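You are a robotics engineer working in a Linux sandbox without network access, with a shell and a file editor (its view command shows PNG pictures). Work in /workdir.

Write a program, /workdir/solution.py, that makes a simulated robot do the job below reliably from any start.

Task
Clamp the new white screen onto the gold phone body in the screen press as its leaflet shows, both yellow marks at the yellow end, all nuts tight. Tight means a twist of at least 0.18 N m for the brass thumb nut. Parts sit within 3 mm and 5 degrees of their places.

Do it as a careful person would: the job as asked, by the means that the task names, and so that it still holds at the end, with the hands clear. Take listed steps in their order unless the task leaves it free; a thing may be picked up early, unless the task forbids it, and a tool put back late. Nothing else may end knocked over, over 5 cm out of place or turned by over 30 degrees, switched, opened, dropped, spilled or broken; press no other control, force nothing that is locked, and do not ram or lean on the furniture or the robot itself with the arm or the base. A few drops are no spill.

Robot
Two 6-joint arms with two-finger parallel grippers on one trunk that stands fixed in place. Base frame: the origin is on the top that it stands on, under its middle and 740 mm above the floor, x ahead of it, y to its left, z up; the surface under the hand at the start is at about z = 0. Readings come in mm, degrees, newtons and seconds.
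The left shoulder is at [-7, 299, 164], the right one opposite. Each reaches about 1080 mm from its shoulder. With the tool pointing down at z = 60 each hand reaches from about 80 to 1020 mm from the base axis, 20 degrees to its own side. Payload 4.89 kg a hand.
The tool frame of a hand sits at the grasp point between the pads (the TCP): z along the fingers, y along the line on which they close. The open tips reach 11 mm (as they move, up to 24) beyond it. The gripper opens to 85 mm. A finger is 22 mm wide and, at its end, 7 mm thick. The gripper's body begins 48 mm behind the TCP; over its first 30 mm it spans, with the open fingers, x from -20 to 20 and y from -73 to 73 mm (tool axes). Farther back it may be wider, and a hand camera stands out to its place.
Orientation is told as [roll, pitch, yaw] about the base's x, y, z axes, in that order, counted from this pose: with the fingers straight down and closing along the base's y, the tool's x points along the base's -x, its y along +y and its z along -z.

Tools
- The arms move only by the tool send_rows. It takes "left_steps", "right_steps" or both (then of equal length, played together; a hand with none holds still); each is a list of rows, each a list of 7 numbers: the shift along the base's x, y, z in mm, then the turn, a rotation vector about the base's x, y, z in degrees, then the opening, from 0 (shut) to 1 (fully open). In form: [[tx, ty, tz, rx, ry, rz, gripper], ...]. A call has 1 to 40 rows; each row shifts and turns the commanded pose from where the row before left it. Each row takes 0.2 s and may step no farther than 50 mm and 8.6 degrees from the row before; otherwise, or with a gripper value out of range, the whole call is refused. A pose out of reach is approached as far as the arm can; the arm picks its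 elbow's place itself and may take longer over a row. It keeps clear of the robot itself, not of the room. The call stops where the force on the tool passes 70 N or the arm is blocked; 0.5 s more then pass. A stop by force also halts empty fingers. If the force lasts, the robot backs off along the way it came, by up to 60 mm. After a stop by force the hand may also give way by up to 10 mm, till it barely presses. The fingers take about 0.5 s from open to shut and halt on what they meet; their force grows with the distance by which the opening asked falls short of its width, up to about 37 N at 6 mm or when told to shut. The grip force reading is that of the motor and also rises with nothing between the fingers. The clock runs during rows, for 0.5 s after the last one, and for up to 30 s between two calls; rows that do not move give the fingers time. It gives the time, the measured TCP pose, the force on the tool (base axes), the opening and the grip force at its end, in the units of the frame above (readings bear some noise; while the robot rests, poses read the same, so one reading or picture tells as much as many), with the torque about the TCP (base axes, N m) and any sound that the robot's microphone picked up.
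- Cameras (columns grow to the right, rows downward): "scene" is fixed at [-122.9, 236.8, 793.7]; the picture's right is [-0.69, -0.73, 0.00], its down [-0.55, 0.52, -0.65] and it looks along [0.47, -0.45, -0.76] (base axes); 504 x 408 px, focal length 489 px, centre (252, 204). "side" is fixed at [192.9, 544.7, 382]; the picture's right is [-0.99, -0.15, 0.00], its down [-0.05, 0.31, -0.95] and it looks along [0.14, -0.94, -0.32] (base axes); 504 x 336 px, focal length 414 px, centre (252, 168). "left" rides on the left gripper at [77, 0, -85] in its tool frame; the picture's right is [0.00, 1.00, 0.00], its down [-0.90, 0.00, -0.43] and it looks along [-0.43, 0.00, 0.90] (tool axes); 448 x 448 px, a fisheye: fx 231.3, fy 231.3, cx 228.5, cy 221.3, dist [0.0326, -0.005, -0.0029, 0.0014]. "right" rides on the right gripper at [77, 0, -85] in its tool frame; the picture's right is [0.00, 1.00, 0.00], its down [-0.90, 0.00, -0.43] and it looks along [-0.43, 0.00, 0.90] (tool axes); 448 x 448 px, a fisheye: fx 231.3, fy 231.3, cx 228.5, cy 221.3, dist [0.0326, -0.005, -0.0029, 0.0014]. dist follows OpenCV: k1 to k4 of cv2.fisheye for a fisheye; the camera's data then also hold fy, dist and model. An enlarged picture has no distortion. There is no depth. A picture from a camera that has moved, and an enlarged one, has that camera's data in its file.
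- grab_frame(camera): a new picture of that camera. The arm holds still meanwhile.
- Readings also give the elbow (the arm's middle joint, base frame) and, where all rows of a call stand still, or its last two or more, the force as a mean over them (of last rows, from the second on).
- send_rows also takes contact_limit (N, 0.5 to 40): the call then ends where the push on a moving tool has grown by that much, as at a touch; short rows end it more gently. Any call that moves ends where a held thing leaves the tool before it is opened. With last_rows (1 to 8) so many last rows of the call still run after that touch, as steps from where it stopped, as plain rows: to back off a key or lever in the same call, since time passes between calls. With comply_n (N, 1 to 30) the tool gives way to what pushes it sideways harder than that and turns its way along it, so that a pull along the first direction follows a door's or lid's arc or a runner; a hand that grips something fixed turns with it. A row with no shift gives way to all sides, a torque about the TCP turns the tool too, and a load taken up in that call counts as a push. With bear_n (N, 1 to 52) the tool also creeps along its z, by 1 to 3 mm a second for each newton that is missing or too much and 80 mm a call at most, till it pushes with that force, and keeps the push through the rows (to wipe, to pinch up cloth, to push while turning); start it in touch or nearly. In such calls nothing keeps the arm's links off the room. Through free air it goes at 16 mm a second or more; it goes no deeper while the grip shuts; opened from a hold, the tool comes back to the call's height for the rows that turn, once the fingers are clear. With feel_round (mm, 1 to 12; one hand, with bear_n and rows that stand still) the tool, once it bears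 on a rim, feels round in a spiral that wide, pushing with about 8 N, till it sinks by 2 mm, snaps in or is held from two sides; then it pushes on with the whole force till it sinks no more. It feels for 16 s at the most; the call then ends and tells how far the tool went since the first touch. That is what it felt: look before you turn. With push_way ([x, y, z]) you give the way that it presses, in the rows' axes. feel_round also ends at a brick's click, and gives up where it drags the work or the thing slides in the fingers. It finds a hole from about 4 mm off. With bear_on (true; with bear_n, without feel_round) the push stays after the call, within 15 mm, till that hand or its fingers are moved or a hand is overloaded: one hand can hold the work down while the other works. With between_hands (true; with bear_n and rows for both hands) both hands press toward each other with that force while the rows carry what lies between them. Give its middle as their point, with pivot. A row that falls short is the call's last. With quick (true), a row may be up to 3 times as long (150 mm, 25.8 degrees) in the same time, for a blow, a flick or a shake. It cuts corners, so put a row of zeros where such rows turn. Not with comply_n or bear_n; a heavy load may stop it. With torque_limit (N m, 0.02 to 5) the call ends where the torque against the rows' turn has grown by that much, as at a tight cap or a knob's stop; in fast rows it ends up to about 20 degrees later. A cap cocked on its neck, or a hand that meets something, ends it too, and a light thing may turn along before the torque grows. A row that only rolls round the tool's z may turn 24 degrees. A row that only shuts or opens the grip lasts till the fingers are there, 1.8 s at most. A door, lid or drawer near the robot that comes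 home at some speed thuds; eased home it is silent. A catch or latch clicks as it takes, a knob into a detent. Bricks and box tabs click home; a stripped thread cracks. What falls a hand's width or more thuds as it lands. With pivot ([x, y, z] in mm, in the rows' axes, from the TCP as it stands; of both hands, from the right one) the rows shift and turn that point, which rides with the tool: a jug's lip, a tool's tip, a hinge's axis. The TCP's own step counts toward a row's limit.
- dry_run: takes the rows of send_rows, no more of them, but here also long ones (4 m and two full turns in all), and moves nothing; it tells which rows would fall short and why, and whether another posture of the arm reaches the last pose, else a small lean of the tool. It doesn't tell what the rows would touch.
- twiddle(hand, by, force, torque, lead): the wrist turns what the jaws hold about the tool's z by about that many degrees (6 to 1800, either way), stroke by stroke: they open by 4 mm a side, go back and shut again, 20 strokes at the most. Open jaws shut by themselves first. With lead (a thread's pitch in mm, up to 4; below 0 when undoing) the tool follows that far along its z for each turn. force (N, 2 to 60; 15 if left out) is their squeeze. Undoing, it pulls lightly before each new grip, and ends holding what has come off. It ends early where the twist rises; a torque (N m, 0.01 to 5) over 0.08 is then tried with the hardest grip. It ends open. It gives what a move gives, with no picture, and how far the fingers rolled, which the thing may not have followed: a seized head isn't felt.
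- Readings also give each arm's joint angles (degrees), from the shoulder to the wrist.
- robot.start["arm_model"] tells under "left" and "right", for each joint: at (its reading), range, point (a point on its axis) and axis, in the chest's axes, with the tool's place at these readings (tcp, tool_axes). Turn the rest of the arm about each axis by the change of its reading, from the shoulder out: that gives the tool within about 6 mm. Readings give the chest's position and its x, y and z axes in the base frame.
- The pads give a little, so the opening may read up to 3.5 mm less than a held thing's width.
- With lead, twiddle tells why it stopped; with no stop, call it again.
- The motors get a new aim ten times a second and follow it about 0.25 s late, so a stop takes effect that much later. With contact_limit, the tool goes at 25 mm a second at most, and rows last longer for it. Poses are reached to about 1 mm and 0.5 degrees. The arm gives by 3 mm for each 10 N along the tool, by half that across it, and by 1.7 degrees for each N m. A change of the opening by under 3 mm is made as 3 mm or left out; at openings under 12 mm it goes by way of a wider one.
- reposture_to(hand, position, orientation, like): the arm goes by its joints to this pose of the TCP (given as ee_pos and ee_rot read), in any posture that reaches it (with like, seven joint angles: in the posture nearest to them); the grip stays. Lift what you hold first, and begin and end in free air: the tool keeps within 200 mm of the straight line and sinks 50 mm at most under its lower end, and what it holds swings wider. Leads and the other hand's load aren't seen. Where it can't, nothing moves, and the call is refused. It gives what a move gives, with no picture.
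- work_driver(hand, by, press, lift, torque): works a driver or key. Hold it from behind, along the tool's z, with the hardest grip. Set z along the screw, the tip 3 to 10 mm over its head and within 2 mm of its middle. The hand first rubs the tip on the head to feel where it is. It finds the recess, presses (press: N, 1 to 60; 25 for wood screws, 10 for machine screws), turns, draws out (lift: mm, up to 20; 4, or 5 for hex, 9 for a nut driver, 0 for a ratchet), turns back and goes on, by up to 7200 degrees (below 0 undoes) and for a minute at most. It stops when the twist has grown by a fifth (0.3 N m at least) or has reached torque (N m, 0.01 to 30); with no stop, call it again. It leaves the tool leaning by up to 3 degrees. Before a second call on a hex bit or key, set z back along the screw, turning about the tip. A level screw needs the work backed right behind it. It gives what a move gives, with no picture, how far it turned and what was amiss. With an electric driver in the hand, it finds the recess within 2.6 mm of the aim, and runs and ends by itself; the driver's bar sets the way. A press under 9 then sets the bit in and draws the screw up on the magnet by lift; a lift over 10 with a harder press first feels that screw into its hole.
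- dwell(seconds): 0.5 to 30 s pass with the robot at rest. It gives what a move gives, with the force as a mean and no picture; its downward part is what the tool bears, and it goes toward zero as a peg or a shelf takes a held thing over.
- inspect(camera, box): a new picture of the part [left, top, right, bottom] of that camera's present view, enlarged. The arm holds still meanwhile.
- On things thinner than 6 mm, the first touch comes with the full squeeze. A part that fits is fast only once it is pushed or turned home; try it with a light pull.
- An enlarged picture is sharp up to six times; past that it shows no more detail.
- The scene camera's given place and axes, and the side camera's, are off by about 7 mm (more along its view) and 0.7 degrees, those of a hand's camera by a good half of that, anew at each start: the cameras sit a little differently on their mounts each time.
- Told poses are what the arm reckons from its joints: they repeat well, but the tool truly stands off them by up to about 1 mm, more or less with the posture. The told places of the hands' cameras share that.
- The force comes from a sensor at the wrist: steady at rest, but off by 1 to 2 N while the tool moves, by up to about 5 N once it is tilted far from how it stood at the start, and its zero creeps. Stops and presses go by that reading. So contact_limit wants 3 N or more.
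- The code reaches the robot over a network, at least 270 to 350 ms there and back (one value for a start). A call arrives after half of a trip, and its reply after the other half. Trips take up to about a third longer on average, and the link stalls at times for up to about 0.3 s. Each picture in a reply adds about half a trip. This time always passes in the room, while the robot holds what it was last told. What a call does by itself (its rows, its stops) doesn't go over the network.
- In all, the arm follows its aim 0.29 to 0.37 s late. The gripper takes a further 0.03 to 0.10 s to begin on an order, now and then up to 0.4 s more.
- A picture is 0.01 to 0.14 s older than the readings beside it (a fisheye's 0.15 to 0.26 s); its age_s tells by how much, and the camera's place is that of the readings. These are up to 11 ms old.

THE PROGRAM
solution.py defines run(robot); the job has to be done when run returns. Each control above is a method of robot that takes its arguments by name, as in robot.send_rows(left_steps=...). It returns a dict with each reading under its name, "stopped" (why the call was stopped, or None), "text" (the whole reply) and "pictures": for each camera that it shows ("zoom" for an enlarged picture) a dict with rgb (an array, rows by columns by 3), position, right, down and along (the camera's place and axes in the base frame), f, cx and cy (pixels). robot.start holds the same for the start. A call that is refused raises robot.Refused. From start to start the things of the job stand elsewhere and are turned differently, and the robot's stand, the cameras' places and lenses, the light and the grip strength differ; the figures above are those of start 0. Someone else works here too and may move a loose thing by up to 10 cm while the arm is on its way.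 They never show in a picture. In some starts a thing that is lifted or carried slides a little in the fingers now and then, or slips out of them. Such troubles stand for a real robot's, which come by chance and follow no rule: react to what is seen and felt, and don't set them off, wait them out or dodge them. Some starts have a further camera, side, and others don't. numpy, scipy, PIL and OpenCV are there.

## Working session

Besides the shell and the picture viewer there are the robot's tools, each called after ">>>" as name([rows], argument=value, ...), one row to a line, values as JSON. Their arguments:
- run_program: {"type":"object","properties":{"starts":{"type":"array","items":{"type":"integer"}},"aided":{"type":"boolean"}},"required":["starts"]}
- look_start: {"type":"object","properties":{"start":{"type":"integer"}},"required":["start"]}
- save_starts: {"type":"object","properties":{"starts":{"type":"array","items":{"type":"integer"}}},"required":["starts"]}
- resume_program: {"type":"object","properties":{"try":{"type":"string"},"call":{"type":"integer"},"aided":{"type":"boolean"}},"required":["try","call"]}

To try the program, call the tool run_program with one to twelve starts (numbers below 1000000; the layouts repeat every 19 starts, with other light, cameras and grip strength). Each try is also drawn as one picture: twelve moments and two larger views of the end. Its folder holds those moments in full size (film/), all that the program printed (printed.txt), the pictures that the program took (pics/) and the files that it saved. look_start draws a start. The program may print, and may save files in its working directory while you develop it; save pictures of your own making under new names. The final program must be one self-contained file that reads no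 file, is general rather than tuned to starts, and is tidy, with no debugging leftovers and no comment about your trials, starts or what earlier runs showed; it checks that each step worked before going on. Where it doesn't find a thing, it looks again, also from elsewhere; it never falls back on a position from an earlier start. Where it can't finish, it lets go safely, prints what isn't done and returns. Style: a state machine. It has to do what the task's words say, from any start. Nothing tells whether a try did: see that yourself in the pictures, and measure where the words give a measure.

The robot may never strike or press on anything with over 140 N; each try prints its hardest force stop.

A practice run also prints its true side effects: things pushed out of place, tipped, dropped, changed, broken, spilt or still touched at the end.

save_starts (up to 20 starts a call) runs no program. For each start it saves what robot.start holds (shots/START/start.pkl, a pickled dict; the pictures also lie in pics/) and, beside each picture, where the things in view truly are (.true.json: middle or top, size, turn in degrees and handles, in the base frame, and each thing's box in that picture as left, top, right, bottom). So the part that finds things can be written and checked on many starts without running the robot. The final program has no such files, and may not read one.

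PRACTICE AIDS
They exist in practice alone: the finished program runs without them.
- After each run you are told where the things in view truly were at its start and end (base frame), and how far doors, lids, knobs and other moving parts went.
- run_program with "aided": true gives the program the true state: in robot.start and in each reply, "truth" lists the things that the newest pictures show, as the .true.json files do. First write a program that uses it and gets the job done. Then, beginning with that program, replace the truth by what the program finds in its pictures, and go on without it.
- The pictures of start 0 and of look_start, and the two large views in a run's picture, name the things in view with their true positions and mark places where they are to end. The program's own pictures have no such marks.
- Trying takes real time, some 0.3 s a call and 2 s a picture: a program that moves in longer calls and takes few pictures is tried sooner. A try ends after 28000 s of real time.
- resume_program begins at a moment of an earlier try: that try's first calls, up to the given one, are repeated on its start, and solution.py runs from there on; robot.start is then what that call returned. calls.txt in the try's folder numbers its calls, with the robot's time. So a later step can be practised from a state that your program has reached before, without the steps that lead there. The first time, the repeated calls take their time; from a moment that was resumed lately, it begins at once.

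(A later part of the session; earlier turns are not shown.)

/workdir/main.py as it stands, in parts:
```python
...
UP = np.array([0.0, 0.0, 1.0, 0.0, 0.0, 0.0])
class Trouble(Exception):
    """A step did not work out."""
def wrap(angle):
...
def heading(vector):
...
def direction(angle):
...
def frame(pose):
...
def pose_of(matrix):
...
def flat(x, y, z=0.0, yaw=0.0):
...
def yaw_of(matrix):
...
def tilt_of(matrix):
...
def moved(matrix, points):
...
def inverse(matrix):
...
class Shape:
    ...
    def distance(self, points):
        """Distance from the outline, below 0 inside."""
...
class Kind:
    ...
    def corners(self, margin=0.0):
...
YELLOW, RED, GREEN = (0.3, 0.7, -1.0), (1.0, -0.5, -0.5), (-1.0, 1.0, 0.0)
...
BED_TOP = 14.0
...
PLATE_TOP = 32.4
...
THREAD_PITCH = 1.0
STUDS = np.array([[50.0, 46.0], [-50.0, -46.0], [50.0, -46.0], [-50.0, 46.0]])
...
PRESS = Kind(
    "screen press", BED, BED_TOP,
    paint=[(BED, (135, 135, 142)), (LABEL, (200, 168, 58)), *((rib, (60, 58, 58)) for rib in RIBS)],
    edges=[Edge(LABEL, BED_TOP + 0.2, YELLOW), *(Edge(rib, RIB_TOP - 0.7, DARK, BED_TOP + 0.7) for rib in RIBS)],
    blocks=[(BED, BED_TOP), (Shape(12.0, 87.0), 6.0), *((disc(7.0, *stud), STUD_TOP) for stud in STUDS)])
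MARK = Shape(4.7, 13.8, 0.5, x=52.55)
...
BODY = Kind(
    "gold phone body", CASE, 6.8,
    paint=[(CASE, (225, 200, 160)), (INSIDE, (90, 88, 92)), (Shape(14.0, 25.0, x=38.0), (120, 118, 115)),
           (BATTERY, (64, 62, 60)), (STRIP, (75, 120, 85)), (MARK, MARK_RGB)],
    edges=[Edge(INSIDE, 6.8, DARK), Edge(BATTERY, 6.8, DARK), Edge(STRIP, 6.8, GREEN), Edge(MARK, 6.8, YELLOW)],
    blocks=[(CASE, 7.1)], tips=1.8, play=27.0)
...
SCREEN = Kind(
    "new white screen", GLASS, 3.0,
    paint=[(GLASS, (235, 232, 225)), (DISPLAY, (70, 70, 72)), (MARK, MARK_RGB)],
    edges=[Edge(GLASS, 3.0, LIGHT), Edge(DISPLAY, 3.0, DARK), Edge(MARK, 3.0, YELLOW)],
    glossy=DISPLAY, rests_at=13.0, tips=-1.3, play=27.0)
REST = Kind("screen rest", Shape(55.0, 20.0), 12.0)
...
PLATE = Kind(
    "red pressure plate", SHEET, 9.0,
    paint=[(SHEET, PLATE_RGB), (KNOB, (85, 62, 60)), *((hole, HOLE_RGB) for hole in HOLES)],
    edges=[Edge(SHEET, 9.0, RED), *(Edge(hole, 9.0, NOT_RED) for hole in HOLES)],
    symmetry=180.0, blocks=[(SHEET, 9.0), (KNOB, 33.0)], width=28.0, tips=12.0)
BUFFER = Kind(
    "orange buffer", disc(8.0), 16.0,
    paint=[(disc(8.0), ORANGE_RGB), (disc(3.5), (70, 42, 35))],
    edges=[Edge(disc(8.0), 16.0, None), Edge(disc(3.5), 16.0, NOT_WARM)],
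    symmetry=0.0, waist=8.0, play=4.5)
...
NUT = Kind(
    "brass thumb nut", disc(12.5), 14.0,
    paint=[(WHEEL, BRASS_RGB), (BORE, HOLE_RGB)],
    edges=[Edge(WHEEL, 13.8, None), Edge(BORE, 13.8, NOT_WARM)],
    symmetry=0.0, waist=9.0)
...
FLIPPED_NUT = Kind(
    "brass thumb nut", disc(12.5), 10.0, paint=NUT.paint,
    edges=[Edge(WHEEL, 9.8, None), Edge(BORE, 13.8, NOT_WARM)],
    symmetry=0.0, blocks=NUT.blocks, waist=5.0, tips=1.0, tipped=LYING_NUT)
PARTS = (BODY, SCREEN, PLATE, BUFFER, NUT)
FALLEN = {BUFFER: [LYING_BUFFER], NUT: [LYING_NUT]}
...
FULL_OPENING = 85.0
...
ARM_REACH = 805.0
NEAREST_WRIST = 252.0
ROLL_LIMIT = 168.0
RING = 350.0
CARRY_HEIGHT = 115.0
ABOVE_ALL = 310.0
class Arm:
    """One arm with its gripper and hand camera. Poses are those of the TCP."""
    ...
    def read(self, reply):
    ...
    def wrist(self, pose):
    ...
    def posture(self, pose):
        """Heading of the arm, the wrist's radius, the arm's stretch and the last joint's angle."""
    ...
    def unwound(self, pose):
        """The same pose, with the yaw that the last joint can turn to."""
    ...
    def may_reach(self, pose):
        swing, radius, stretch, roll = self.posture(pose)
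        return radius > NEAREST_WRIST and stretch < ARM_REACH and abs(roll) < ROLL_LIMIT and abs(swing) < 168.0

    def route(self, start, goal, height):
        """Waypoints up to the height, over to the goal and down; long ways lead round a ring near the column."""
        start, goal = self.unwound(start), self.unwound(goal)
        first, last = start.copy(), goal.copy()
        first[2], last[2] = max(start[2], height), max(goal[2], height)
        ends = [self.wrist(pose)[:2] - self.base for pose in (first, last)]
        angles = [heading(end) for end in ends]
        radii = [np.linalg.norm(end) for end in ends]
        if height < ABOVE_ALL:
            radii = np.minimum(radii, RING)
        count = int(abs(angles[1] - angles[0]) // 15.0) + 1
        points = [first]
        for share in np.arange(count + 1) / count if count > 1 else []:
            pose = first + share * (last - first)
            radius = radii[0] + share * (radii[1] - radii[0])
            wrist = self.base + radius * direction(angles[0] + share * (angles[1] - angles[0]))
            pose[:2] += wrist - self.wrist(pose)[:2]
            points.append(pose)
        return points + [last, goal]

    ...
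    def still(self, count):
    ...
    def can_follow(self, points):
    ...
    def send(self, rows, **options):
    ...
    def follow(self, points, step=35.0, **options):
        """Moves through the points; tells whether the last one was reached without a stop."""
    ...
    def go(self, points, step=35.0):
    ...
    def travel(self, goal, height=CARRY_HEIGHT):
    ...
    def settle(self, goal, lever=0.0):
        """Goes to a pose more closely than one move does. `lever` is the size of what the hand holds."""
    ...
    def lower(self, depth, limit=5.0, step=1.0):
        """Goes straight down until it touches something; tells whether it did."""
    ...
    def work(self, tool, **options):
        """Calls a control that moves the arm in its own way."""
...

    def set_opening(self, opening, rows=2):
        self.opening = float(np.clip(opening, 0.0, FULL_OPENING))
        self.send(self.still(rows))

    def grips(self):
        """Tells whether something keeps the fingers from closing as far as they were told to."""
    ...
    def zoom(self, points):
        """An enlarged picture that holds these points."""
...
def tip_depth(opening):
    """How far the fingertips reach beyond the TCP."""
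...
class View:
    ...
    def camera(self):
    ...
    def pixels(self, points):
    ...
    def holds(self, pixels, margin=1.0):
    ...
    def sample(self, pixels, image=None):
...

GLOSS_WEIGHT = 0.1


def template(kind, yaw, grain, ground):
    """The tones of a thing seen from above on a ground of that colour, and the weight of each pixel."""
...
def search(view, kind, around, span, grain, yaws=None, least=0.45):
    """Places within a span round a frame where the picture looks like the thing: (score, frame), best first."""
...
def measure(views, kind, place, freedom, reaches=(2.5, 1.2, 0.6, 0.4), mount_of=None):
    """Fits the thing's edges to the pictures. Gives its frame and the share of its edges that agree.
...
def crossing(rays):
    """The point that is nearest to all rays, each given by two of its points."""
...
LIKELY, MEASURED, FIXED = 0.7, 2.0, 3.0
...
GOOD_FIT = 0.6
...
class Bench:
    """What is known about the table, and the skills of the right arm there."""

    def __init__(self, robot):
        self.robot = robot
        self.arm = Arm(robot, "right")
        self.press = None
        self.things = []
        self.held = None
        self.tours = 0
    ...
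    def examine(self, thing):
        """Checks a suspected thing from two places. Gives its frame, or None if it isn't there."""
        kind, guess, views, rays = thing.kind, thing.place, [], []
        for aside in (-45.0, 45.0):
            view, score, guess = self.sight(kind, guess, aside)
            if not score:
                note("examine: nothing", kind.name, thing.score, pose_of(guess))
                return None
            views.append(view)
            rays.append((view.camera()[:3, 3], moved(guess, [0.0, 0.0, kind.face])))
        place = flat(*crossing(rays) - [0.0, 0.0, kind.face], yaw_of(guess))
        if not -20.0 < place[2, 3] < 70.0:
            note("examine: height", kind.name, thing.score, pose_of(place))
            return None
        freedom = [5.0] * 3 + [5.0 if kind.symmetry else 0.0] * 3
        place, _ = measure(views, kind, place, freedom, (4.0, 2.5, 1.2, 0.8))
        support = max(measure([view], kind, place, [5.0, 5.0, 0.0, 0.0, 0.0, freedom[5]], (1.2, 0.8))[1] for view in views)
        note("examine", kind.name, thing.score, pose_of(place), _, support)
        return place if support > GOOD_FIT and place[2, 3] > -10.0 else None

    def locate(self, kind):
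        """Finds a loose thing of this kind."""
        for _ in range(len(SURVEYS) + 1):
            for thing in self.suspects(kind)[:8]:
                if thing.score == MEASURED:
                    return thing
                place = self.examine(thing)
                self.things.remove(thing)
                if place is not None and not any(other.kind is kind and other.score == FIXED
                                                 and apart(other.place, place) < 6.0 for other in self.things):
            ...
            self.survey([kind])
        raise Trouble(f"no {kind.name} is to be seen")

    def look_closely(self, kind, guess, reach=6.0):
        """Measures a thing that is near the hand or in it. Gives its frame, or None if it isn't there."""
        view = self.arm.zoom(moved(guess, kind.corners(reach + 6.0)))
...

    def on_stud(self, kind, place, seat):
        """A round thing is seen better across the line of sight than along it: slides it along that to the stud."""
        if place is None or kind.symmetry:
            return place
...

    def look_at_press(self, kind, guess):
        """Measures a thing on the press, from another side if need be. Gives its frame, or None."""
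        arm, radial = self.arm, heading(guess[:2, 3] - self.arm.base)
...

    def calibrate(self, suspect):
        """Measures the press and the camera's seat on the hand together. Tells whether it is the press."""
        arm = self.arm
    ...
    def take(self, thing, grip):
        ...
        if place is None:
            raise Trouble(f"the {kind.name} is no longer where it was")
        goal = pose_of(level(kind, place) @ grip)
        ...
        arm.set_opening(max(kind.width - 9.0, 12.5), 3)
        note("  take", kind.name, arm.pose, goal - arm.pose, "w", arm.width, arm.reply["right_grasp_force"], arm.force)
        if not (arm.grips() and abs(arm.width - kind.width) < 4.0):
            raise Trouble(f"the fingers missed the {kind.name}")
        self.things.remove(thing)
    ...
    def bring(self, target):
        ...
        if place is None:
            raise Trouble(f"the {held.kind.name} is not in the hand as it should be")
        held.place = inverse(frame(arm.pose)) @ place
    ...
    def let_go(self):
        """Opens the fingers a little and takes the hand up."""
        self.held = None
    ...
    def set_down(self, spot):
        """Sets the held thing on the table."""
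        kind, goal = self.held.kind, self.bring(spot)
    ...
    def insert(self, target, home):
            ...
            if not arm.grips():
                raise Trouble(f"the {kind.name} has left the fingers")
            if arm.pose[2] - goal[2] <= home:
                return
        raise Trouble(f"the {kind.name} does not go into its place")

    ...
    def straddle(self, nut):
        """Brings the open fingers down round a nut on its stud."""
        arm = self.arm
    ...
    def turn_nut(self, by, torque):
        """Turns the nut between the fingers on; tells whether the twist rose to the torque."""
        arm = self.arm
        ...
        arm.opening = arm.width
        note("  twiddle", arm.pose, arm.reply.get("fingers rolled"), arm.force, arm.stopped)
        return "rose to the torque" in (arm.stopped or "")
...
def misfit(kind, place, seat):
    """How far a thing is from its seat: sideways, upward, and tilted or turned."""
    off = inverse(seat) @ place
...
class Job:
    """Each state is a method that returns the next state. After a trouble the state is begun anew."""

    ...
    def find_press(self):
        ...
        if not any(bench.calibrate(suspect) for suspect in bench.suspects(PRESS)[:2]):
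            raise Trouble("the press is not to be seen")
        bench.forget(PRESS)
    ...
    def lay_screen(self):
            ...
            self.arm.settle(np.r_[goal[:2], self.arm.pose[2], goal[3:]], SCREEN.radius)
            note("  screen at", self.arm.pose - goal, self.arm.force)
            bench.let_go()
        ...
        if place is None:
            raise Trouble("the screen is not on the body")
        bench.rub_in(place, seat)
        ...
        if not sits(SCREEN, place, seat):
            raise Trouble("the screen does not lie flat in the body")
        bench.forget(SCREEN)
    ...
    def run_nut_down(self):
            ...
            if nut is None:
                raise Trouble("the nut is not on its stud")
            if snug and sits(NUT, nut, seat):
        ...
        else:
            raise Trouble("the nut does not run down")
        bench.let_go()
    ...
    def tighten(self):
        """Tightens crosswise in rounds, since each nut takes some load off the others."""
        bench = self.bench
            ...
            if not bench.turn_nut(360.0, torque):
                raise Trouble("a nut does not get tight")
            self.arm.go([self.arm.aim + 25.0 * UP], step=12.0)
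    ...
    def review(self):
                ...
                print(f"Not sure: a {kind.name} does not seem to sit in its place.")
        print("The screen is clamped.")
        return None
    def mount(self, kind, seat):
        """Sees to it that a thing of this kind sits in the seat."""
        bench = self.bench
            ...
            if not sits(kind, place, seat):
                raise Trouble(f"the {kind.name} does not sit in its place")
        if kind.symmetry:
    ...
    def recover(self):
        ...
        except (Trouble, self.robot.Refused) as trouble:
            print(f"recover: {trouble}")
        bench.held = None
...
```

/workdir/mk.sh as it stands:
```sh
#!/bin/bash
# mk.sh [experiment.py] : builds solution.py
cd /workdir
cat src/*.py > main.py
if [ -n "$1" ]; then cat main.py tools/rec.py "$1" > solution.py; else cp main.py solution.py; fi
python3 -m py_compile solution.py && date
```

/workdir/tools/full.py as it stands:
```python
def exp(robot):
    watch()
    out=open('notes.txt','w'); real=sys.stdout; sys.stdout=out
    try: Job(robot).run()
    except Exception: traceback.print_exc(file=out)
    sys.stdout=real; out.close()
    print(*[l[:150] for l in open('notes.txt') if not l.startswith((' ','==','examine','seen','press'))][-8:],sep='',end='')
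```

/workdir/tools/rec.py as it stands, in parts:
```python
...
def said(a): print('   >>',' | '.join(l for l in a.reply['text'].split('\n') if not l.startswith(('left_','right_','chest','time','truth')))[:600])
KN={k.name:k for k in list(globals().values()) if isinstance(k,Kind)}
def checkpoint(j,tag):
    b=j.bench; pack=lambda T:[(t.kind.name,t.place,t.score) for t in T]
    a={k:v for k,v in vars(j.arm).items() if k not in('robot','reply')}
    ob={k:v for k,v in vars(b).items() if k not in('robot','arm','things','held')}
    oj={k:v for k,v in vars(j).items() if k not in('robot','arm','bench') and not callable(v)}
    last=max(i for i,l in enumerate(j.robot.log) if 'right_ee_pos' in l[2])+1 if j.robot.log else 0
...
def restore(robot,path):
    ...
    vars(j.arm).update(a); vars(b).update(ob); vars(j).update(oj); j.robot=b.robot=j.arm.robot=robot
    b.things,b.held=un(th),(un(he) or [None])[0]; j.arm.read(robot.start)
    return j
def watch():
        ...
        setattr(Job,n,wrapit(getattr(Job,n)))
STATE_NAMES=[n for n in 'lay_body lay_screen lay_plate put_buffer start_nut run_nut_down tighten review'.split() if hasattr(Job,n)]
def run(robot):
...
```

View /tmp/a.png

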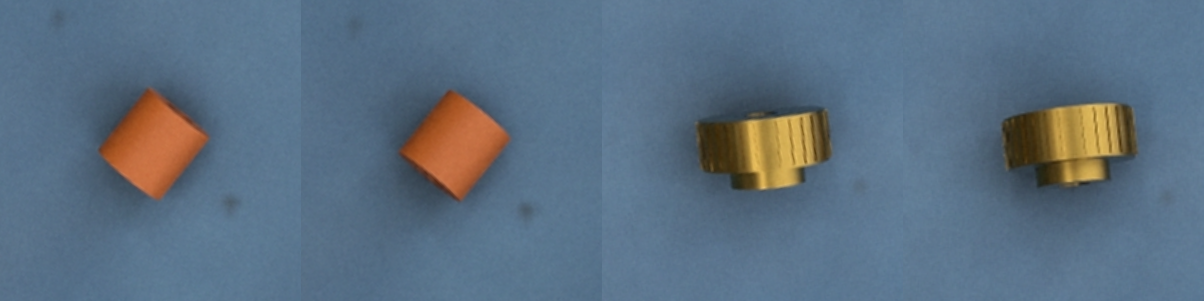

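```bash
cd /workdir && python3 - <<'E'
p='/workdir/src/30_arm.py'; s=open(p).read()
s=s.replace("""NEAREST_WRIST = 252.0
""","""NEAREST_WRIST = 252.0
FARTHEST_WRIST_X = 575.0
COLUMN_ROOM = 150.0
""")
s=s.replace("""        swing, radius, stretch, roll = self.posture(pose)
        return radius > NEAREST_WRIST and stretch < ARM_REACH and abs(roll) < ROLL_LIMIT and abs(swing) < 168.0
""","""        swing, radius, stretch, roll = self.posture(pose)
        return (radius > NEAREST_WRIST and stretch < ARM_REACH and abs(roll) < ROLL_LIMIT and abs(swing) < 168.0
                and self.wrist(pose)[0] < FARTHEST_WRIST_X)

    def outward(self, pose):
        return np.r_[direction(heading(pose[:2] - self.base)), np.zeros(4)]

    def raised(self, pose, height):
        \"\"\"The pose so much higher; close to the arm's own column, also farther from that.\"\"\"
        lack = COLUMN_ROOM - np.linalg.norm(pose[:2] - self.base)
        return pose + height * UP + np.clip(lack, 0.0, 0.4 * height) * self.outward(pose)
""")
s=s.replace("""        first, last = start.copy(), goal.copy()
        first[2], last[2] = max(start[2], height), max(goal[2], height)
""","""        first, last = (self.raised(pose, max(0.0, height - pose[2])) for pose in (start, goal))
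""")
s=s.replace("""    def set_opening(self, opening, rows=2):
        self.opening = float(np.clip(opening, 0.0, FULL_OPENING))
        self.send(self.still(rows))
""","""    def lift(self, height):
        self.go([self.raised(self.aim, height)], step=12.0)

    def set_opening(self, opening):
        \"\"\"Moves the fingers there in small steps.\"\"\"
        opening, rows = float(np.clip(opening, 0.0, FULL_OPENING)), []
        for self.opening in np.linspace(self.width, opening, int(abs(opening - self.width) / 4.0) + 2)[1:].tolist():
            rows += self.still(1)
        self.send(rows + self.still(2))
""")
open(p,'w').write(s)

p='/workdir/src/50_see.py'; s=open(p).read()
s+='''

def freedom_of(kind, tilt):
    """How far the pose of a thing that has just been found may be off."""
    return [5.0, 5.0, 5.0, tilt, tilt, 5.0 if kind.symmetry else 0.0]


def right_way_round(views, kind, place):
    """The frame of the body or the screen, turned end for end if its yellow mark shows at the other end."""
    if kind not in (BODY, SCREEN):
        return place
    patch = np.array([[(MARK.middle[0] + x, y, kind.face) for x in (-2.5, 2.5) for y in range(-10, 11, 4)]])
    turned, lead = place @ flat(0.0, 0.0, yaw=180.0), 0.0
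    for view in views:
        ends = [view.pixels(moved(end, patch)) for end in (place, turned)]
        if all(view.holds(end).all() for end in ends):
            here, there = (np.median(view.sample(end) @ YELLOW) for end in ends)
            lead += there - here
    return turned if lead > 20.0 else place


def spot_in(view, kind, guess):
    """The best match for a thing near a guess in a picture from high above, as (likeness, frame), or None."""
    if kind.small:
        found = search(view, kind, guess, 32.0, 0.7)
    else:
        found = search(view, kind, guess, 32.0, 1.5, np.r_[-12.0:13.0:3.0, 168.0:193.0:3.0])
    return found[0] if found else None


def recognise(views, kind, guess):
    """The frame of a thing of this kind that two pictures from high above show near the guess, or None."""
    rays, scores = [], []
    for view in views:
        match = spot_in(view, kind, guess)
        if match is None:
            return None
        scores.append(match[0])
        guess = match[1]
        rays.append((view.camera()[:3, 3], moved(guess, [0.0, 0.0, kind.face])))
    place = flat(*crossing(rays) - [0.0, 0.0, kind.face], yaw_of(guess))
    note("recognise", kind.name, bool(kind.tipped), np.array(scores), pose_of(place))
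    if not -20.0 < place[2, 3] < 75.0:
        return None
    if not kind.edges:
        return place if min(scores) > LIKELY else None
    place, _ = measure(views, kind, place, freedom_of(kind, 0.0 if kind.small else 5.0), (4.0, 2.5, 1.2, 0.8))
    place = right_way_round(views, kind, place)
    sideways = np.multiply(freedom_of(kind, 0.0), [1.0, 1.0, 0.0, 0.0, 0.0, 1.0])
    support = max(measure([view], kind, place, sideways, (1.2, 0.8))[1] for view in views)
    note("  measured", pose_of(place), _, support)
    return place if support > GOOD_FIT and place[2, 3] > -10.0 else None


def fit_near(view, kind, guess, reach):
    """Measures a thing in a picture from close by. Gives its frame and the share of its edges that agree."""
    yaws = np.arange(-2.0, 2.1) * reach / 3.0 if kind.symmetry else None
    found = search(view, kind, guess, reach, 0.5 if kind.small else 1.0, yaws, 0.2)
    fits = [measure([view], kind, start, freedom_of(kind, 5.0)) for start in [guess] + [at for _, at in found[:1]]]
    place, support = max(fits, key=lambda fit: fit[1])
    note("  look", kind.name, bool(kind.tipped), pose_of(inverse(guess) @ place), support)
    return right_way_round([view], kind, place), support
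'''
s=s.replace("GLOSS_WEIGHT = 0.1\n","GLOSS_WEIGHT = 0.1\nLIKELY = 0.7\nGOOD_FIT = 0.6\n")
open(p,'w').write(s)
E
cat > src/60_plan.py <<'E'


# ---------------------------------------------------------------- choosing grips

LEANS = (0.0, 8.0, -8.0, 15.0, -15.0, 22.0, -22.0, 30.0, -30.0, 38.0, 45.0, 51.0, 58.0, 65.0)
TIPPING_LEAN = 55.0
HOVER = 35.0
EXPECTED, MEASURED, FIXED = 1.0, 2.0, 3.0


@dataclass(eq=False)
class Thing:
    """A thing and its frame. The score is its likeness in a survey, or EXPECTED, MEASURED or FIXED."""

    kind: Kind
    place: np.ndarray
    score: float

    def face(self):
        return moved(self.place, [0.0, 0.0, self.kind.face])

    def gap(self, points):
        """How far the nearest of these points is from the thing; height above it counts fourfold."""
        local = moved(inverse(self.place), points)
        return min(np.maximum(shape.distance(local), 4.0 * (local[:, 2] - top)).min()
                   for shape, top in self.kind.blocks)


@dataclass(eq=False)
class Way:
    """How a thing is moved: its frames before and after, and the hand's frame in its own."""

    start: np.ndarray
    target: np.ndarray
    grip: np.ndarray
    cost: float


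def apart(place, other):
    return float(np.linalg.norm(place[:2, 3] - other[:2, 3]))


def resting(kind, place):
    """The frame of a thing that lies almost level, made level and set on the surface that it is close to."""
    if tilt_of(place) > 3.0 and not kind.small:
        return place
    x, y, z = moved(place, [0.0, 0.0, kind.face]) - [0.0, 0.0, kind.face]
    surface = min((0.0, kind.rests_at, PLATE_TOP), key=lambda height: abs(height - z))
    return flat(x, y, surface if abs(surface - z) < (6.0 if kind.small else 2.0) else z, yaw_of(place))


def span(kind):
    """The opening with which the fingers come down round a thing."""
    return kind.width + 10.0


def grip_on(kind, yaw, lean, shift=0.0):
    """The hand's frame in that of the thing it holds. It leans about the line on which the fingers close."""
    along = np.clip(0.4 * lean, -9.0, 9.0)
    rise = (11.0 - abs(along)) * np.sin(np.radians(abs(lean)))
    leaning = frame([shift, 0.0, kind.tips + rise, 0.0, lean, 0.0])
    return flat(0.0, 0.0, yaw=yaw) @ leaning @ flat(-along, 0.0, tip_depth(kind.width))


def hand_points(opening):
    """Points on the outside of the fingers, and on that of the gripper's body and the camera."""
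    inner, tip = opening / 2.0, -tip_depth(opening)
    profile = ((inner, tip), (inner + 7.0, tip), (inner + 12.0, tip + 18.0), (inner + 26.0, tip + 38.0))
    fingers = [(x, side * y, z) for x in (-11.0, 0.0, 11.0) for side in (-1.0, 1.0) for y, z in profile]
    body = [(x, y, 48.0) for x in (-20.0, 20.0) for y in np.linspace(-1.0, 1.0, 7) * max(inner + 31.0, 62.0)]
    body += [(x, y, 82.0) for x in (-102.0, -82.0, -62.0, 38.0, 55.0) for y in (-15.0, 15.0)]
    return fingers, body


def awkwardness(arm, hand, opening, things):
    """How much speaks against working in this pose; infinite where it can't be done."""
    fingers, body = (moved(hand, points) for points in hand_points(opening))
    pose = pose_of(hand)
    if body[:, 2].min() < 12.0 or not (arm.may_reach(pose) and arm.may_reach(pose + HOVER * UP)):
        return np.inf
    near = (thing for thing in things if apart(thing.place, hand) < thing.kind.radius + 150.0)
    gaps = [(thing.gap(np.r_[fingers, body]), thing.score) for thing in near]
    if any(gap < 0.5 and score == FIXED for gap, score in gaps):
        return np.inf
    return 0.04 * abs(arm.posture(pose)[3]) + sum(4.0 * np.clip(8.0 - gap, 0.0, 16.0) for gap, _ in gaps)


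def turns_of(kind, place):
    """The frames in which a thing stands in its place equally well."""
    return [place @ flat(0.0, 0.0, yaw=yaw) for yaw in np.arange(0.0, 360.0, kind.symmetry or 15.0)]


def best_ways(arm, kind, takes, targets, things):
    """Finds a target for each of the better takes, given as (frame of the thing, grip, extra cost)."""
    rated = [(extra + awkwardness(arm, start @ grip, span(kind), things), start, grip) for start, grip, extra in takes]
    for cost, start, grip in sorted(rated, key=lambda entry: entry[0])[:8]:
        if cost < np.inf:
            setting = [awkwardness(arm, target @ grip, span(kind), things) for target in targets]
            if min(setting) < np.inf:
                yield Way(start, targets[int(np.argmin(setting))], grip, cost + min(setting))


def ways_to_move(arm, thing, places, most_lean, things):
    """Ways in which the arm can take the thing and set it down in one of the places, best first."""
    kind, ways = thing.kind, []
    targets = [target for place in places for target in turns_of(kind, place)]
    yaws = np.arange(0.0, 360.0, 15.0 if kind is PLATE or not kind.symmetry else 180.0)
    for lean in (lean for lean in LEANS if abs(lean) <= most_lean):
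        yield from (way for way in ways if way.cost < abs(lean))
        takes = [(thing.place, grip_on(kind, yaw, lean, shift), abs(lean) + (20.0 if shift else 0.0))
                 for yaw in yaws for shift in sorted({-kind.play, 0.0, kind.play})]
        ways = [way for way in ways if way.cost >= abs(lean)] + list(best_ways(arm, kind, takes, targets, things))
        ways.sort(key=lambda way: way.cost)
    yield from ways


def quarter_turn(kind):
    """The frame of a fallen thing in that of what it has become once it is tipped."""
    return frame([0.0, 0.0, kind.tipped.waist, 0.0, -90.0, 0.0]) @ flat(0.0, 0.0, -kind.waist)


def ways_to_tip(arm, thing, places, things):
    """Ways in which the arm can take a fallen thing, give it a quarter turn and set it down, best first."""
    kind = thing.kind
    takes = [(start, grip_on(kind, 0.0, TIPPING_LEAN), 0.0) for start in turns_of(kind, thing.place)]
    targets = [place @ flat(0.0, 0.0, yaw=yaw) @ quarter_turn(kind) for place in places for yaw in (-90.0, 90.0)]
    return sorted(best_ways(arm, kind, takes, targets, things), key=lambda way: way.cost)
E
cat > src/70_job.py <<'E'


# ---------------------------------------------------------------- looking and handling

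SURVEYS = ((430.0, (-65.0, -15.0, 25.0, 58.0)), (330.0, (-85.0, -45.0, -5.0, 35.0, 68.0)),
           (400.0, (-40.0, 5.0, 42.0, 80.0)))
SEAT_HEIGHT = {BODY: BED_TOP, SCREEN: 20.3, PLATE: 23.2, BUFFER: PLATE_TOP, NUT: 48.4}
FALL_HEIGHT = {BODY: BED_TOP, SCREEN: 20.3, PLATE: 45.0, BUFFER: PLATE_TOP, NUT: PLATE_TOP}
GUIDE_DEPTH = {BODY: 3.0, SCREEN: 1.0, PLATE: 31.0, BUFFER: 24.6, NUT: 8.6}
LEAN_AT_SEAT = {BODY: 30.0, SCREEN: 30.0, PLATE: 30.0, BUFFER: 30.0, NUT: 0.0}


def note(*a):
    print(*[np.round(x, 2).tolist() if isinstance(x, (np.ndarray, float)) else x for x in a])


class Bench:
    """What is known about the table, and the skills of the right arm there."""

    def __init__(self, robot):
        self.robot = robot
        self.arm = Arm(robot, "right")
        self.press = None
        self.loose = list(PARTS)
        self.things = []
        self.held = None
        self.tours = 0
        self.failed_grips = []

    def seat(self, kind, stud=(0.0, 0.0)):
        return self.press @ flat(*stud, SEAT_HEIGHT[kind])

    def fixed(self, kind):
        return [thing for thing in self.things if thing.kind is kind and thing.score == FIXED]

    def suspects(self, kind):
        return sorted((thing for thing in self.things if thing.kind.upright is kind and thing.score < FIXED),
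                      key=lambda thing: -thing.score)

    def obstacles(self, but=None):
        return [thing for thing in self.things if thing.score > LIKELY and thing is not but]

    def remember(self, kind, place, score):
        """Notes a thing, in place of all that was only suspected there."""
        thing = Thing(kind, place, score)
        self.things = [other for other in self.things if other.score >= MEASURED
                       or kind.shape.distance(moved(inverse(place), other.place[:3, 3])) > 3.0] + [thing]
        return thing

    def forget_loose(self):
        self.things = [thing for thing in self.things if thing.score == FIXED]

    def done_with(self, kind):
        self.loose.remove(kind)
        self.things = [thing for thing in self.things if thing.kind.upright is not kind or thing.score == FIXED]

    def candidates(self, view, kind, around):
        """Where a picture seems to show a loose thing of this kind, on the table round a frame or on the press."""
        areas = [(around @ flat(0.0, 0.0, kind.rests_at), 300.0)]
        if self.press is not None:
            areas.append((self.press @ flat(0.0, 0.0, FALL_HEIGHT[kind.upright]), 65.0))
        mounted = [view.pixels(thing.face()) for thing in self.fixed(BUFFER) + self.fixed(NUT)]
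        for area, size in areas:
            for score, place in search(view, kind, area, size, 1.5 if kind.small else 3.5):
                thing, offset = Thing(kind, place, score), place[:2, 3] - self.arm.base
                if (np.linalg.norm(offset) < 610.0 and abs(heading(offset)) < 115.0
                        and all(np.linalg.norm(view.pixels(thing.face()) - pixel) > 8.0 for pixel in mounted)):
                    yield thing

    def survey(self, also):
        """Looks over the table from above, each time from other places, and notes where loose things seem to be."""
        arm, seen = self.arm, []
        radius, headings = SURVEYS[self.tours % len(SURVEYS)]
        self.tours += 1
        arm.opening = FULL_OPENING
        for angle in headings[::-1] if arm.posture(arm.pose)[0] > 0.0 else headings:
            arm.travel(np.r_[arm.base + radius * direction(angle), 330.0, 0.0, 15.0, angle], ABOVE_ALL)
            view, around = arm.view(), flat(*arm.base + (radius - 70.0) * direction(angle), 0.0, angle)
            seen += [thing for kind in self.loose + also for thing in self.candidates(view, kind, around)]
        self.forget_loose()
        for thing in sorted(seen, key=lambda thing: -thing.score):
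            reach = thing.kind.upright.shape.half.min() + 8.0
            if all(apart(other.place, thing.place) > reach for other in self.suspects(thing.kind.upright)):
                self.things.append(thing)
        note("seen", *[f"{t.kind.name.split()[-1]}{'L' if t.kind.tipped else ''}:{t.score:.2f}@{t.place[0, 3]:.0f},{t.place[1, 3]:.0f}" for t in self.things if FIXED > t.score > 0.66])

    def sight(self, thing, aside):
        """An enlarged picture of a suspected thing, from high above and so far to its side."""
        arm, offset = self.arm, thing.place[:2, 3] - self.arm.base
        radius = np.clip(np.linalg.norm(offset) + 20.0, 260.0, 420.0)
        pitch = 20.0 - heading([400.0, max(0.0, np.linalg.norm(offset) - 400.0)])
        angle = np.clip(heading(offset), -95.0, 85.0) + np.degrees(aside / radius)
        arm.opening = FULL_OPENING
        arm.travel(np.r_[arm.base + radius * direction(angle), ABOVE_ALL, 0.0, pitch, angle], ABOVE_ALL)
        return arm.zoom(moved(thing.place, thing.kind.corners(40.0)))

    def examine(self, suspect):
        """Checks a suspected thing from two places. Gives the thing as it is measured, or None."""
        part = suspect.kind.upright
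        kinds, views = [part] + FALLEN.get(part, []), [self.sight(suspect, -45.0)]
        if not any(spot_in(views[0], kind, suspect.place) for kind in kinds):
            note("examine: nothing", part.name, suspect.score, pose_of(suspect.place))
            return None
        views.append(self.sight(suspect, 45.0))
        for kind in kinds:
            place = recognise(views, kind, suspect.place)
            if place is not None:
                mounted = any(apart(other.place, place) < 8.0 for other in self.fixed(BUFFER) + self.fixed(NUT))
                return None if mounted else self.remember(kind, resting(kind, place), MEASURED)
        return None

    def locate(self, kind):
        """Finds a loose thing of this kind, upright or fallen over."""
        mistaken = []
        for attempt, least in enumerate((LIKELY, LIKELY, 0.65, 0.6, 0.5)):
            if attempt:
                self.survey(FALLEN.get(kind, []))
            suspects = [thing for thing in self.suspects(kind) if thing.score > least
                        and all(apart(thing.place, place) > 12.0 for place in mistaken)]
            for suspect in suspects[:5]:
                if suspect.score == MEASURED:
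                    return suspect
                self.things.remove(suspect)
                thing = self.examine(suspect)
                if thing is not None:
                    return thing
                mistaken.append(suspect.place)
        raise Trouble(f"no {kind.name} is to be seen")

    def look_closely(self, kind, guess, reach=6.0, least=GOOD_FIT):
        """Measures a thing that is near the hand or in it. Gives its frame, or None if it isn't there."""
        place, support = fit_near(self.arm.zoom(moved(guess, kind.corners(reach + 6.0))), kind, guess, reach)
        return place if support > least else None

    def look_again(self, thing):
        """Measures a thing below the hand once more; a nut may turn out to lie upside down."""
        if not thing.kind.edges:
            return thing
        kind, view = thing.kind, self.arm.zoom(moved(thing.place, thing.kind.corners(12.0)))
        place, support = fit_near(view, kind, thing.place, 6.0)
        if kind is NUT:
            flipped, more = fit_near(view, FLIPPED_NUT, thing.place, 6.0)
            if more > support + 0.08:
                kind, place, support = FLIPPED_NUT, flipped, more
        if support < GOOD_FIT:
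            raise Trouble(f"the {kind.name} is no longer where it was")
        return Thing(kind, resting(kind, place), MEASURED)

    def on_stud(self, kind, place, seat):
        """A round thing is seen better across the line of sight than along it: slides it along that to the stud."""
        if place is None or kind.symmetry:
            return place
        eye, face = (frame(self.arm.pose) @ self.arm.mount())[:3, 3], moved(place, [0.0, 0.0, kind.face])
        way = face - eye
        share = np.clip(way[:2] @ (seat[:2, 3] - face[:2]) / (way[:2] @ way[:2]), -0.04, 0.04)
        return flat(*share * way) @ place

    def look_at_press(self, kind, guess):
        """Measures a thing on the press, from another side if need be. Gives its frame, or None."""
        arm, radial = self.arm, heading(guess[:2, 3] - self.arm.base)
        arm.opening = FULL_OPENING
        for turn in (0.0, -70.0, 60.0):
            yaw = radial + turn
            pose = np.r_[guess[:2, 3] + 30.0 * direction(yaw), 100.0, 0.0, 0.0, yaw]
            if arm.may_reach(pose):
                arm.travel(pose, 100.0)
                place = self.look_closely(kind, guess, least=0.74 if kind is SCREEN else GOOD_FIT)
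                if place is not None:
                    return self.on_stud(kind, place, guess)
        return None

    def calibrate(self, suspect):
        """Measures the press and the camera's seat on the hand together. Tells whether it is the press."""
        arm, views = self.arm, [self.sight(suspect, 0.0)]
        score, guess = spot_in(views[0], PRESS, suspect.place) or (0.0, None)
        if score < LIKELY:
            return False
        radial = heading(guess[:2, 3] - arm.base)
        for turn, shift, lean in ((-120.0, 20.0, 0.0), (-40.0, -40.0, 0.0), (0.0, 60.0, 25.0), (40.0, 0.0, -15.0),
                                  (120.0, 0.0, 0.0), (80.0, 70.0, 20.0)):
            yaw = radial + turn
            pose = np.r_[guess[:2, 3] + shift * direction(yaw), 125.0, 0.0, lean, yaw]
            if arm.may_reach(pose) and arm.can_follow(arm.route(arm.aim, pose, 125.0)):
                arm.travel(pose, 125.0)
                views.append(arm.zoom(moved(guess, PRESS.corners(5.0))))
        press, support = measure(views, PRESS, guess, [10.0, 10.0, 0.0, 0.0, 0.0, 5.0],
                                 (9.0, 6.0, 4.0, 2.5, 1.5, 1.2), arm)
        note("press", score, len(views), pose_of(press), support, arm.mount_error)
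        if support < 0.8 or len(views) < 4:
            arm.mount_error = np.zeros(6)
            return False
        self.press = press
        self.things = [thing for thing in self.things if thing.kind is not PRESS]
        self.remember(PRESS, press, FIXED)
        return True

    def free_spots(self, thing):
        """Bare places on the table between the parts, where the upright hand has room."""
        things, base, chosen = self.obstacles(thing), self.arm.base, []
        angles = np.arange(-10.0, heading(self.press[:2, 3] - base) + 10.0, 4.0)
        spots = [flat(*base + radius * direction(angle), 0.0, angle) for radius in (285, 310, 335) for angle in angles]
        gaps = [min(thing.kind.radius + 35.0, *(other.gap(spot[None, :3, 3]) for other in things)) for spot in spots]
        for index in np.argsort(gaps, kind="stable")[::-1]:
            if gaps[index] > max(gaps) - 12.0 and all(apart(spots[index], spot) > 40.0 for spot in chosen):
                chosen.append(spots[index])
        return chosen[:3]

    def choose(self, ways):
        """The first way that has not failed before and that the arm can follow with some room to spare, or None."""
        arm = self.arm
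        for way in itertools.islice(ways, 60):
            take, put = pose_of(way.start @ way.grip), pose_of(way.target @ way.grip)
            if any(np.abs(wrap(take - failed)).max() < 6.0 for failed in self.failed_grips):
                continue
            take -= 5.0 * arm.outward(take)
            if arm.can_follow(arm.route(arm.aim, take, CARRY_HEIGHT) + arm.route(take, put, CARRY_HEIGHT)):
                return way
        return None

    def reach_down(self, goal):
        """Brings the open fingers down to a pose, slowly at the end; they may touch just short of it."""
        arm = self.arm
        if arm.follow([arm.raised(goal, 6.0)], 4.0, contact_limit=7.0):
            arm.follow([goal], 1.0, contact_limit=5.0)
        if arm.pose[2] - goal[2] > 2.5:
            raise Trouble("the fingers met something on their way down")
        arm.settle(np.r_[goal[:2], max(goal[2], arm.aim[2]), goal[3:]])

    def take(self, thing, way):
        """Picks the thing up after a last look at it, unless that shows it another way round. Tells which."""
        arm, kind = self.arm, thing.kind
        self.things.remove(thing)
        self.failed_grips.append(pose_of(way.start @ way.grip))
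        arm.opening = span(kind)
        arm.travel(arm.raised(self.failed_grips[-1], HOVER))
        seen = self.look_again(Thing(kind, way.start, MEASURED))
        if seen.kind is not kind or abs(yaw_of(inverse(way.start) @ seen.place)) > 90.0:
            self.things.append(seen)
            return False
        goal = pose_of(seen.place @ way.grip)
        arm.go([arm.raised(goal, HOVER)])
        self.reach_down(goal)
        arm.set_opening(max(kind.width - 9.0, 12.5))
        note("  take", kind.name, arm.pose, goal - arm.pose, "w", arm.width, arm.reply["right_grasp_force"], arm.force)
        if not (arm.grips() and abs(arm.width - kind.width) < 3.5):
            raise Trouble(f"the fingers missed the {kind.name}")
        if kind is SCREEN and seen.place[2, 3] == kind.rests_at and not self.fixed(REST):
            self.things.append(Thing(REST, seen.place @ flat(0.0, 0.0, -kind.rests_at), FIXED))
        self.held = Thing(kind, inverse(frame(arm.pose)) @ seen.place, MEASURED)
        arm.lift(HOVER)
        self.failed_grips.pop()
        return True

    def bring(self, target):
        """Carries the held thing over the target and sees how it lies in the fingers. Gives the pose that sets it."""
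        arm, held = self.arm, self.held
        arm.travel(pose_of(target @ inverse(held.place)) + max(GUIDE_DEPTH[held.kind] + 15.0, 25.0) * UP)
        place = self.look_closely(held.kind, frame(arm.pose) @ held.place, 9.0)
        if place is None:
            raise Trouble(f"the {held.kind.name} is not in the hand as it should be")
        held.place = inverse(frame(arm.pose)) @ place
        if held.kind is NUT and (np.linalg.norm(held.face()[:2]) > 1.8 or tilt_of(held.place) > 4.0):
            raise Trouble("the nut has slid in the fingers")
        return arm.unwound(pose_of(target @ inverse(held.place)))

    def let_go(self):
        """Opens the fingers a little and takes the hand up."""
        self.held = None
        self.arm.set_opening(self.arm.width + 10.0)
        self.arm.lift(HOVER)

    def set_down(self, target):
        """Sets the held thing on the table."""
        goal = pose_of(target @ inverse(self.held.place))
        self.arm.travel(goal + 18.0 * UP)
        self.arm.lower(21.0, 4.0)
        note("  staged", wrap(self.arm.pose - goal))
        self.let_go()

    def put_back(self):
        """Sets the held thing on a bare place."""
        arm, held = self.arm, self.held
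        targets = [turn for spot in self.free_spots(held) for turn in turns_of(held.kind, spot)]
        costs = [awkwardness(arm, target @ inverse(held.place), arm.width, self.obstacles()) for target in targets]
        self.set_down(targets[int(np.argmin(costs))])

    def stroke(self, point, path, push):
        """Puts the shut fingertips on a point and leads them along a path with a light push."""
        arm = self.arm
        start = np.r_[point[:2], point[2] + tip_depth(0.0) + 6.0, 0.0, 0.0, heading(point[:2] - arm.base)]
        if not arm.may_reach(start):
            raise Trouble("the upright hand does not reach there")
        arm.opening = 0.0
        arm.travel(start + 20.0 * UP, 100.0)
        arm.go([start], step=10.0)
        if not arm.lower(11.0, 3.0, 0.5):
            raise Trouble("the fingertips touched nothing")
        rows = arm.still(4) + arm.rows([np.r_[xy, arm.aim[2:]] for xy in path], 1.5, 8.0)[:34] + arm.still(2)
        arm.work(self.robot.send_rows, right_steps=rows, bear_n=push)
        arm.lift(HOVER)

    def drag(self, thing):
        """Draws a thing away from the press with the fingertips."""
        top = moved(thing.place, [0.0, 0.0, max(height for _, height in thing.kind.blocks)])
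        shift = 45.0 * direction(heading(top[:2] - self.press[:2, 3]))
        self.things.remove(thing)
        self.stroke(top, [top[:2] + shift], 6.0)
        self.remember(thing.kind, flat(*top[:2] + 0.7 * shift, 0.0, yaw_of(thing.place)), EXPECTED)

    def rearrange(self, thing):
        """Gets a thing that can't go to its seat as it lies one step nearer to that: tips, moves or drags it."""
        kind, spots, others = thing.kind, self.free_spots(thing), self.obstacles(thing)
        way = self.choose(ways_to_tip(self.arm, thing, spots, others)) if kind.tipped else None
        becomes = kind.tipped if way else kind
        if kind.tipped:
            spots = [spot @ flat(0.0, 0.0, yaw=yaw) for spot in spots for yaw in (-90.0, 90.0)]
        way = way or self.choose(ways_to_move(self.arm, thing, spots, max(LEANS), others))
        note("rearrange", kind.name, bool(kind.tipped), becomes is not kind, way and way.cost)
        if way is None:
            self.failed_grips = []
            self.drag(thing)
        elif self.take(thing, way):
            self.set_down(way.target)
            place = way.target if becomes is kind else way.target @ inverse(quarter_turn(kind))
            self.remember(becomes, place, EXPECTED)

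    def fetch(self, kind, seat):
        """Takes a thing of this kind in a grip that suits its seat. Gives the frame in which it is to end."""
        for _ in range(8):
            thing, way = self.locate(kind), None
            if thing.kind is kind:
                way = self.choose(ways_to_move(self.arm, thing, [seat], LEAN_AT_SEAT[kind], self.obstacles(thing)))
            if way is None:
                self.rearrange(thing)
            elif self.take(thing, way):
                return way.target
        raise Trouble(f"the {kind.name} can't be taken as it lies")

    def insert(self, target, home):
        """Lowers the held thing into its guides until it is less than `home` above the target. Gives that height."""
        arm, kind = self.arm, self.held.kind
        depth = GUIDE_DEPTH[kind]
        for _ in range(3):
            goal = self.bring(target)
            arm.settle(goal + (depth + 1.2) * UP, 0.0 if kind.small else kind.radius)
            arm.lower(depth + 3.2, 5.0, 1.0 if depth > 10.0 else 0.5)
            note("  lowered", arm.pose - goal, arm.force)
            if arm.pose[2] - goal[2] > home:
                arm.work(self.robot.send_rows, right_steps=arm.still(2), bear_n=8.0, feel_round=3.0,
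                         push_way=[0.0, 0.0, -1.0])
                note("  felt", arm.pose - goal, arm.force, arm.stopped)
            if not arm.grips():
                raise Trouble(f"the {kind.name} has left the fingers")
            if arm.pose[2] - goal[2] <= home:
                return arm.pose[2] - goal[2]
        raise Trouble(f"the {kind.name} does not go into its place")

    def lay_on(self, target):
        """Lowers the held thing until it or the fingers touch, and lets it go right over the target."""
        arm, goal = self.arm, self.bring(target)
        arm.go([goal + 8.0 * UP], step=10.0)
        arm.lower(5.0, 4.0, 0.5)
        arm.settle(np.r_[goal[:2], arm.pose[2], goal[3:]], self.held.kind.radius)
        note("  screen at", arm.pose - goal, arm.force)
        self.let_go()

    def rub_in(self, place, seat):
        """Moves the screen round lightly with the fingertips, so that it drops into the body's rim."""
        middle = seat[:2, 3]
        ring = [middle + 1.8 * direction(angle) for angle in range(0, 361, 45)]
        self.stroke(moved(place, [0.0, 0.0, SCREEN.face]), [middle, *ring, middle], 4.0)

    def straddle(self, nut):
        """Brings the open fingers down round a nut on its stud."""
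        arm = self.arm
        goal = pose_of(flat(*nut[:3, 3], arm.posture(pose_of(nut))[0]) @ grip_on(NUT, 0.0, 0.0))
        arm.opening = span(NUT)
        arm.travel(goal + 20.0 * UP, goal[2] + 25.0)
        self.reach_down(goal)

    def turn_nut(self, by, torque):
        """Turns the nut between the fingers on; tells whether the twist rose to the torque."""
        arm = self.arm
        arm.work(self.robot.twiddle, hand=arm.name, by=by, lead=THREAD_PITCH, torque=torque)
        arm.opening = arm.width
        note("  twiddle", arm.pose, arm.reply.get("fingers rolled"), arm.force, arm.stopped)
        return "rose to the torque" in (arm.stopped or "")


# ---------------------------------------------------------------- the state machine

PARKING = np.array([400.0, 430.0, 380.0, 0.0, 0.0, 0.0])
SNUG, TORQUES = 0.07, (0.18, 0.3, 0.3)
MOST_TROUBLES = 8
SETBACKS = (Trouble, ValueError)


def misfit(kind, place, seat):
    """How far a thing is from its seat: sideways, upward, and tilted or turned."""
    off = inverse(seat) @ place
    turn = abs((yaw_of(off) + kind.symmetry / 2.0) % kind.symmetry - kind.symmetry / 2.0) if kind.symmetry else 0.0
    return apart(off, np.eye(4)), off[2, 3], max(tilt_of(off), turn)


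def within(kind, place, seat, limits):
    return place is not None and bool(np.all(np.less(misfit(kind, place, seat), limits)))


def sits(kind, place, seat):
    limits = (2.2, 2.2, 5.0) if kind.small else (2.0, 1.0, 0.9) if kind is SCREEN else (2.2, 1.3, 1.8)
    return within(kind, place, seat, limits)


class Job:
    """Each state is a method that returns the next state. After a trouble the state is begun anew."""

    def __init__(self, robot):
        self.robot = robot
        self.bench = Bench(robot)
        self.arm = self.bench.arm
        self.idle_arm = Arm(robot, "left")
        self.troubles = 0

    def run(self):
        state = self.make_room
        while state is not None:
            try:
                state, self.troubles = state(), 0
            except (*SETBACKS, self.robot.Refused) as trouble:
                step = state.__name__.replace("_", " ")
                print(f"{step}: {trouble}")
                self.troubles += 1
                self.recover()
                if self.troubles >= MOST_TROUBLES:
                    print(f"Not done: {step}, and the steps after it.")
                    state = None
        self.leave()

    def make_room(self):
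        self.idle_arm.travel(PARKING, PARKING[2])
        return self.find_press

    def find_press(self):
        bench = self.bench
        bench.survey([PRESS])
        if not any(bench.calibrate(suspect) for suspect in bench.suspects(PRESS)[:2]):
            raise Trouble("the press is not to be seen")
        return self.lay_body

    def lay_body(self):
        self.mount(BODY, self.bench.seat(BODY))
        self.bench.done_with(BODY)
        return self.lay_screen

    def lay_screen(self):
        bench, body = self.bench, self.bench.fixed(BODY)[0].place
        seat = flat(*body[:2, 3], SEAT_HEIGHT[SCREEN], yaw_of(body))
        place = bench.look_at_press(SCREEN, seat) if self.troubles else None
        if not within(SCREEN, place, seat, (8.0, 5.0, 5.0)):
            if place is not None:
                bench.remember(SCREEN, place, EXPECTED)
            bench.lay_on(bench.fetch(SCREEN, seat))
            place = bench.look_at_press(SCREEN, seat)
        if not within(SCREEN, place, seat, (8.0, 5.0, 5.0)):
            raise Trouble("the screen is not on the body")
        bench.rub_in(place, seat)
        if not sits(SCREEN, bench.look_at_press(SCREEN, seat), bench.seat(SCREEN)):
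            raise Trouble("the screen does not lie flat in the body")
        bench.done_with(SCREEN)
        return self.lay_plate

    def lay_plate(self):
        self.mount(PLATE, self.bench.seat(PLATE))
        self.bench.done_with(PLATE)
        return self.put_buffer

    def put_buffer(self):
        bench = self.bench
        self.mount(BUFFER, bench.seat(BUFFER, STUDS[len(bench.fixed(BUFFER))]))
        if len(bench.fixed(BUFFER)) < len(STUDS):
            return self.put_buffer
        bench.done_with(BUFFER)
        return self.put_nut

    def put_nut(self):
        bench = self.bench
        seat = bench.seat(NUT, STUDS[len(bench.fixed(NUT))])
        nut = bench.look_at_press(NUT, seat @ flat(0.0, 0.0, 3.0)) if self.troubles else None
        if within(NUT, nut, seat, (3.0, 9.0, 8.0)):
            bench.straddle(flat(*seat[:2, 3], nut[2, 3]))
        elif bench.insert(bench.fetch(NUT, seat), GUIDE_DEPTH[NUT] - 1.5) < 2.0:
            raise Trouble("the nut does not meet the thread")
        bench.held = None
        self.run_down(seat)
        bench.let_go()
        bench.remember(NUT, seat, FIXED)
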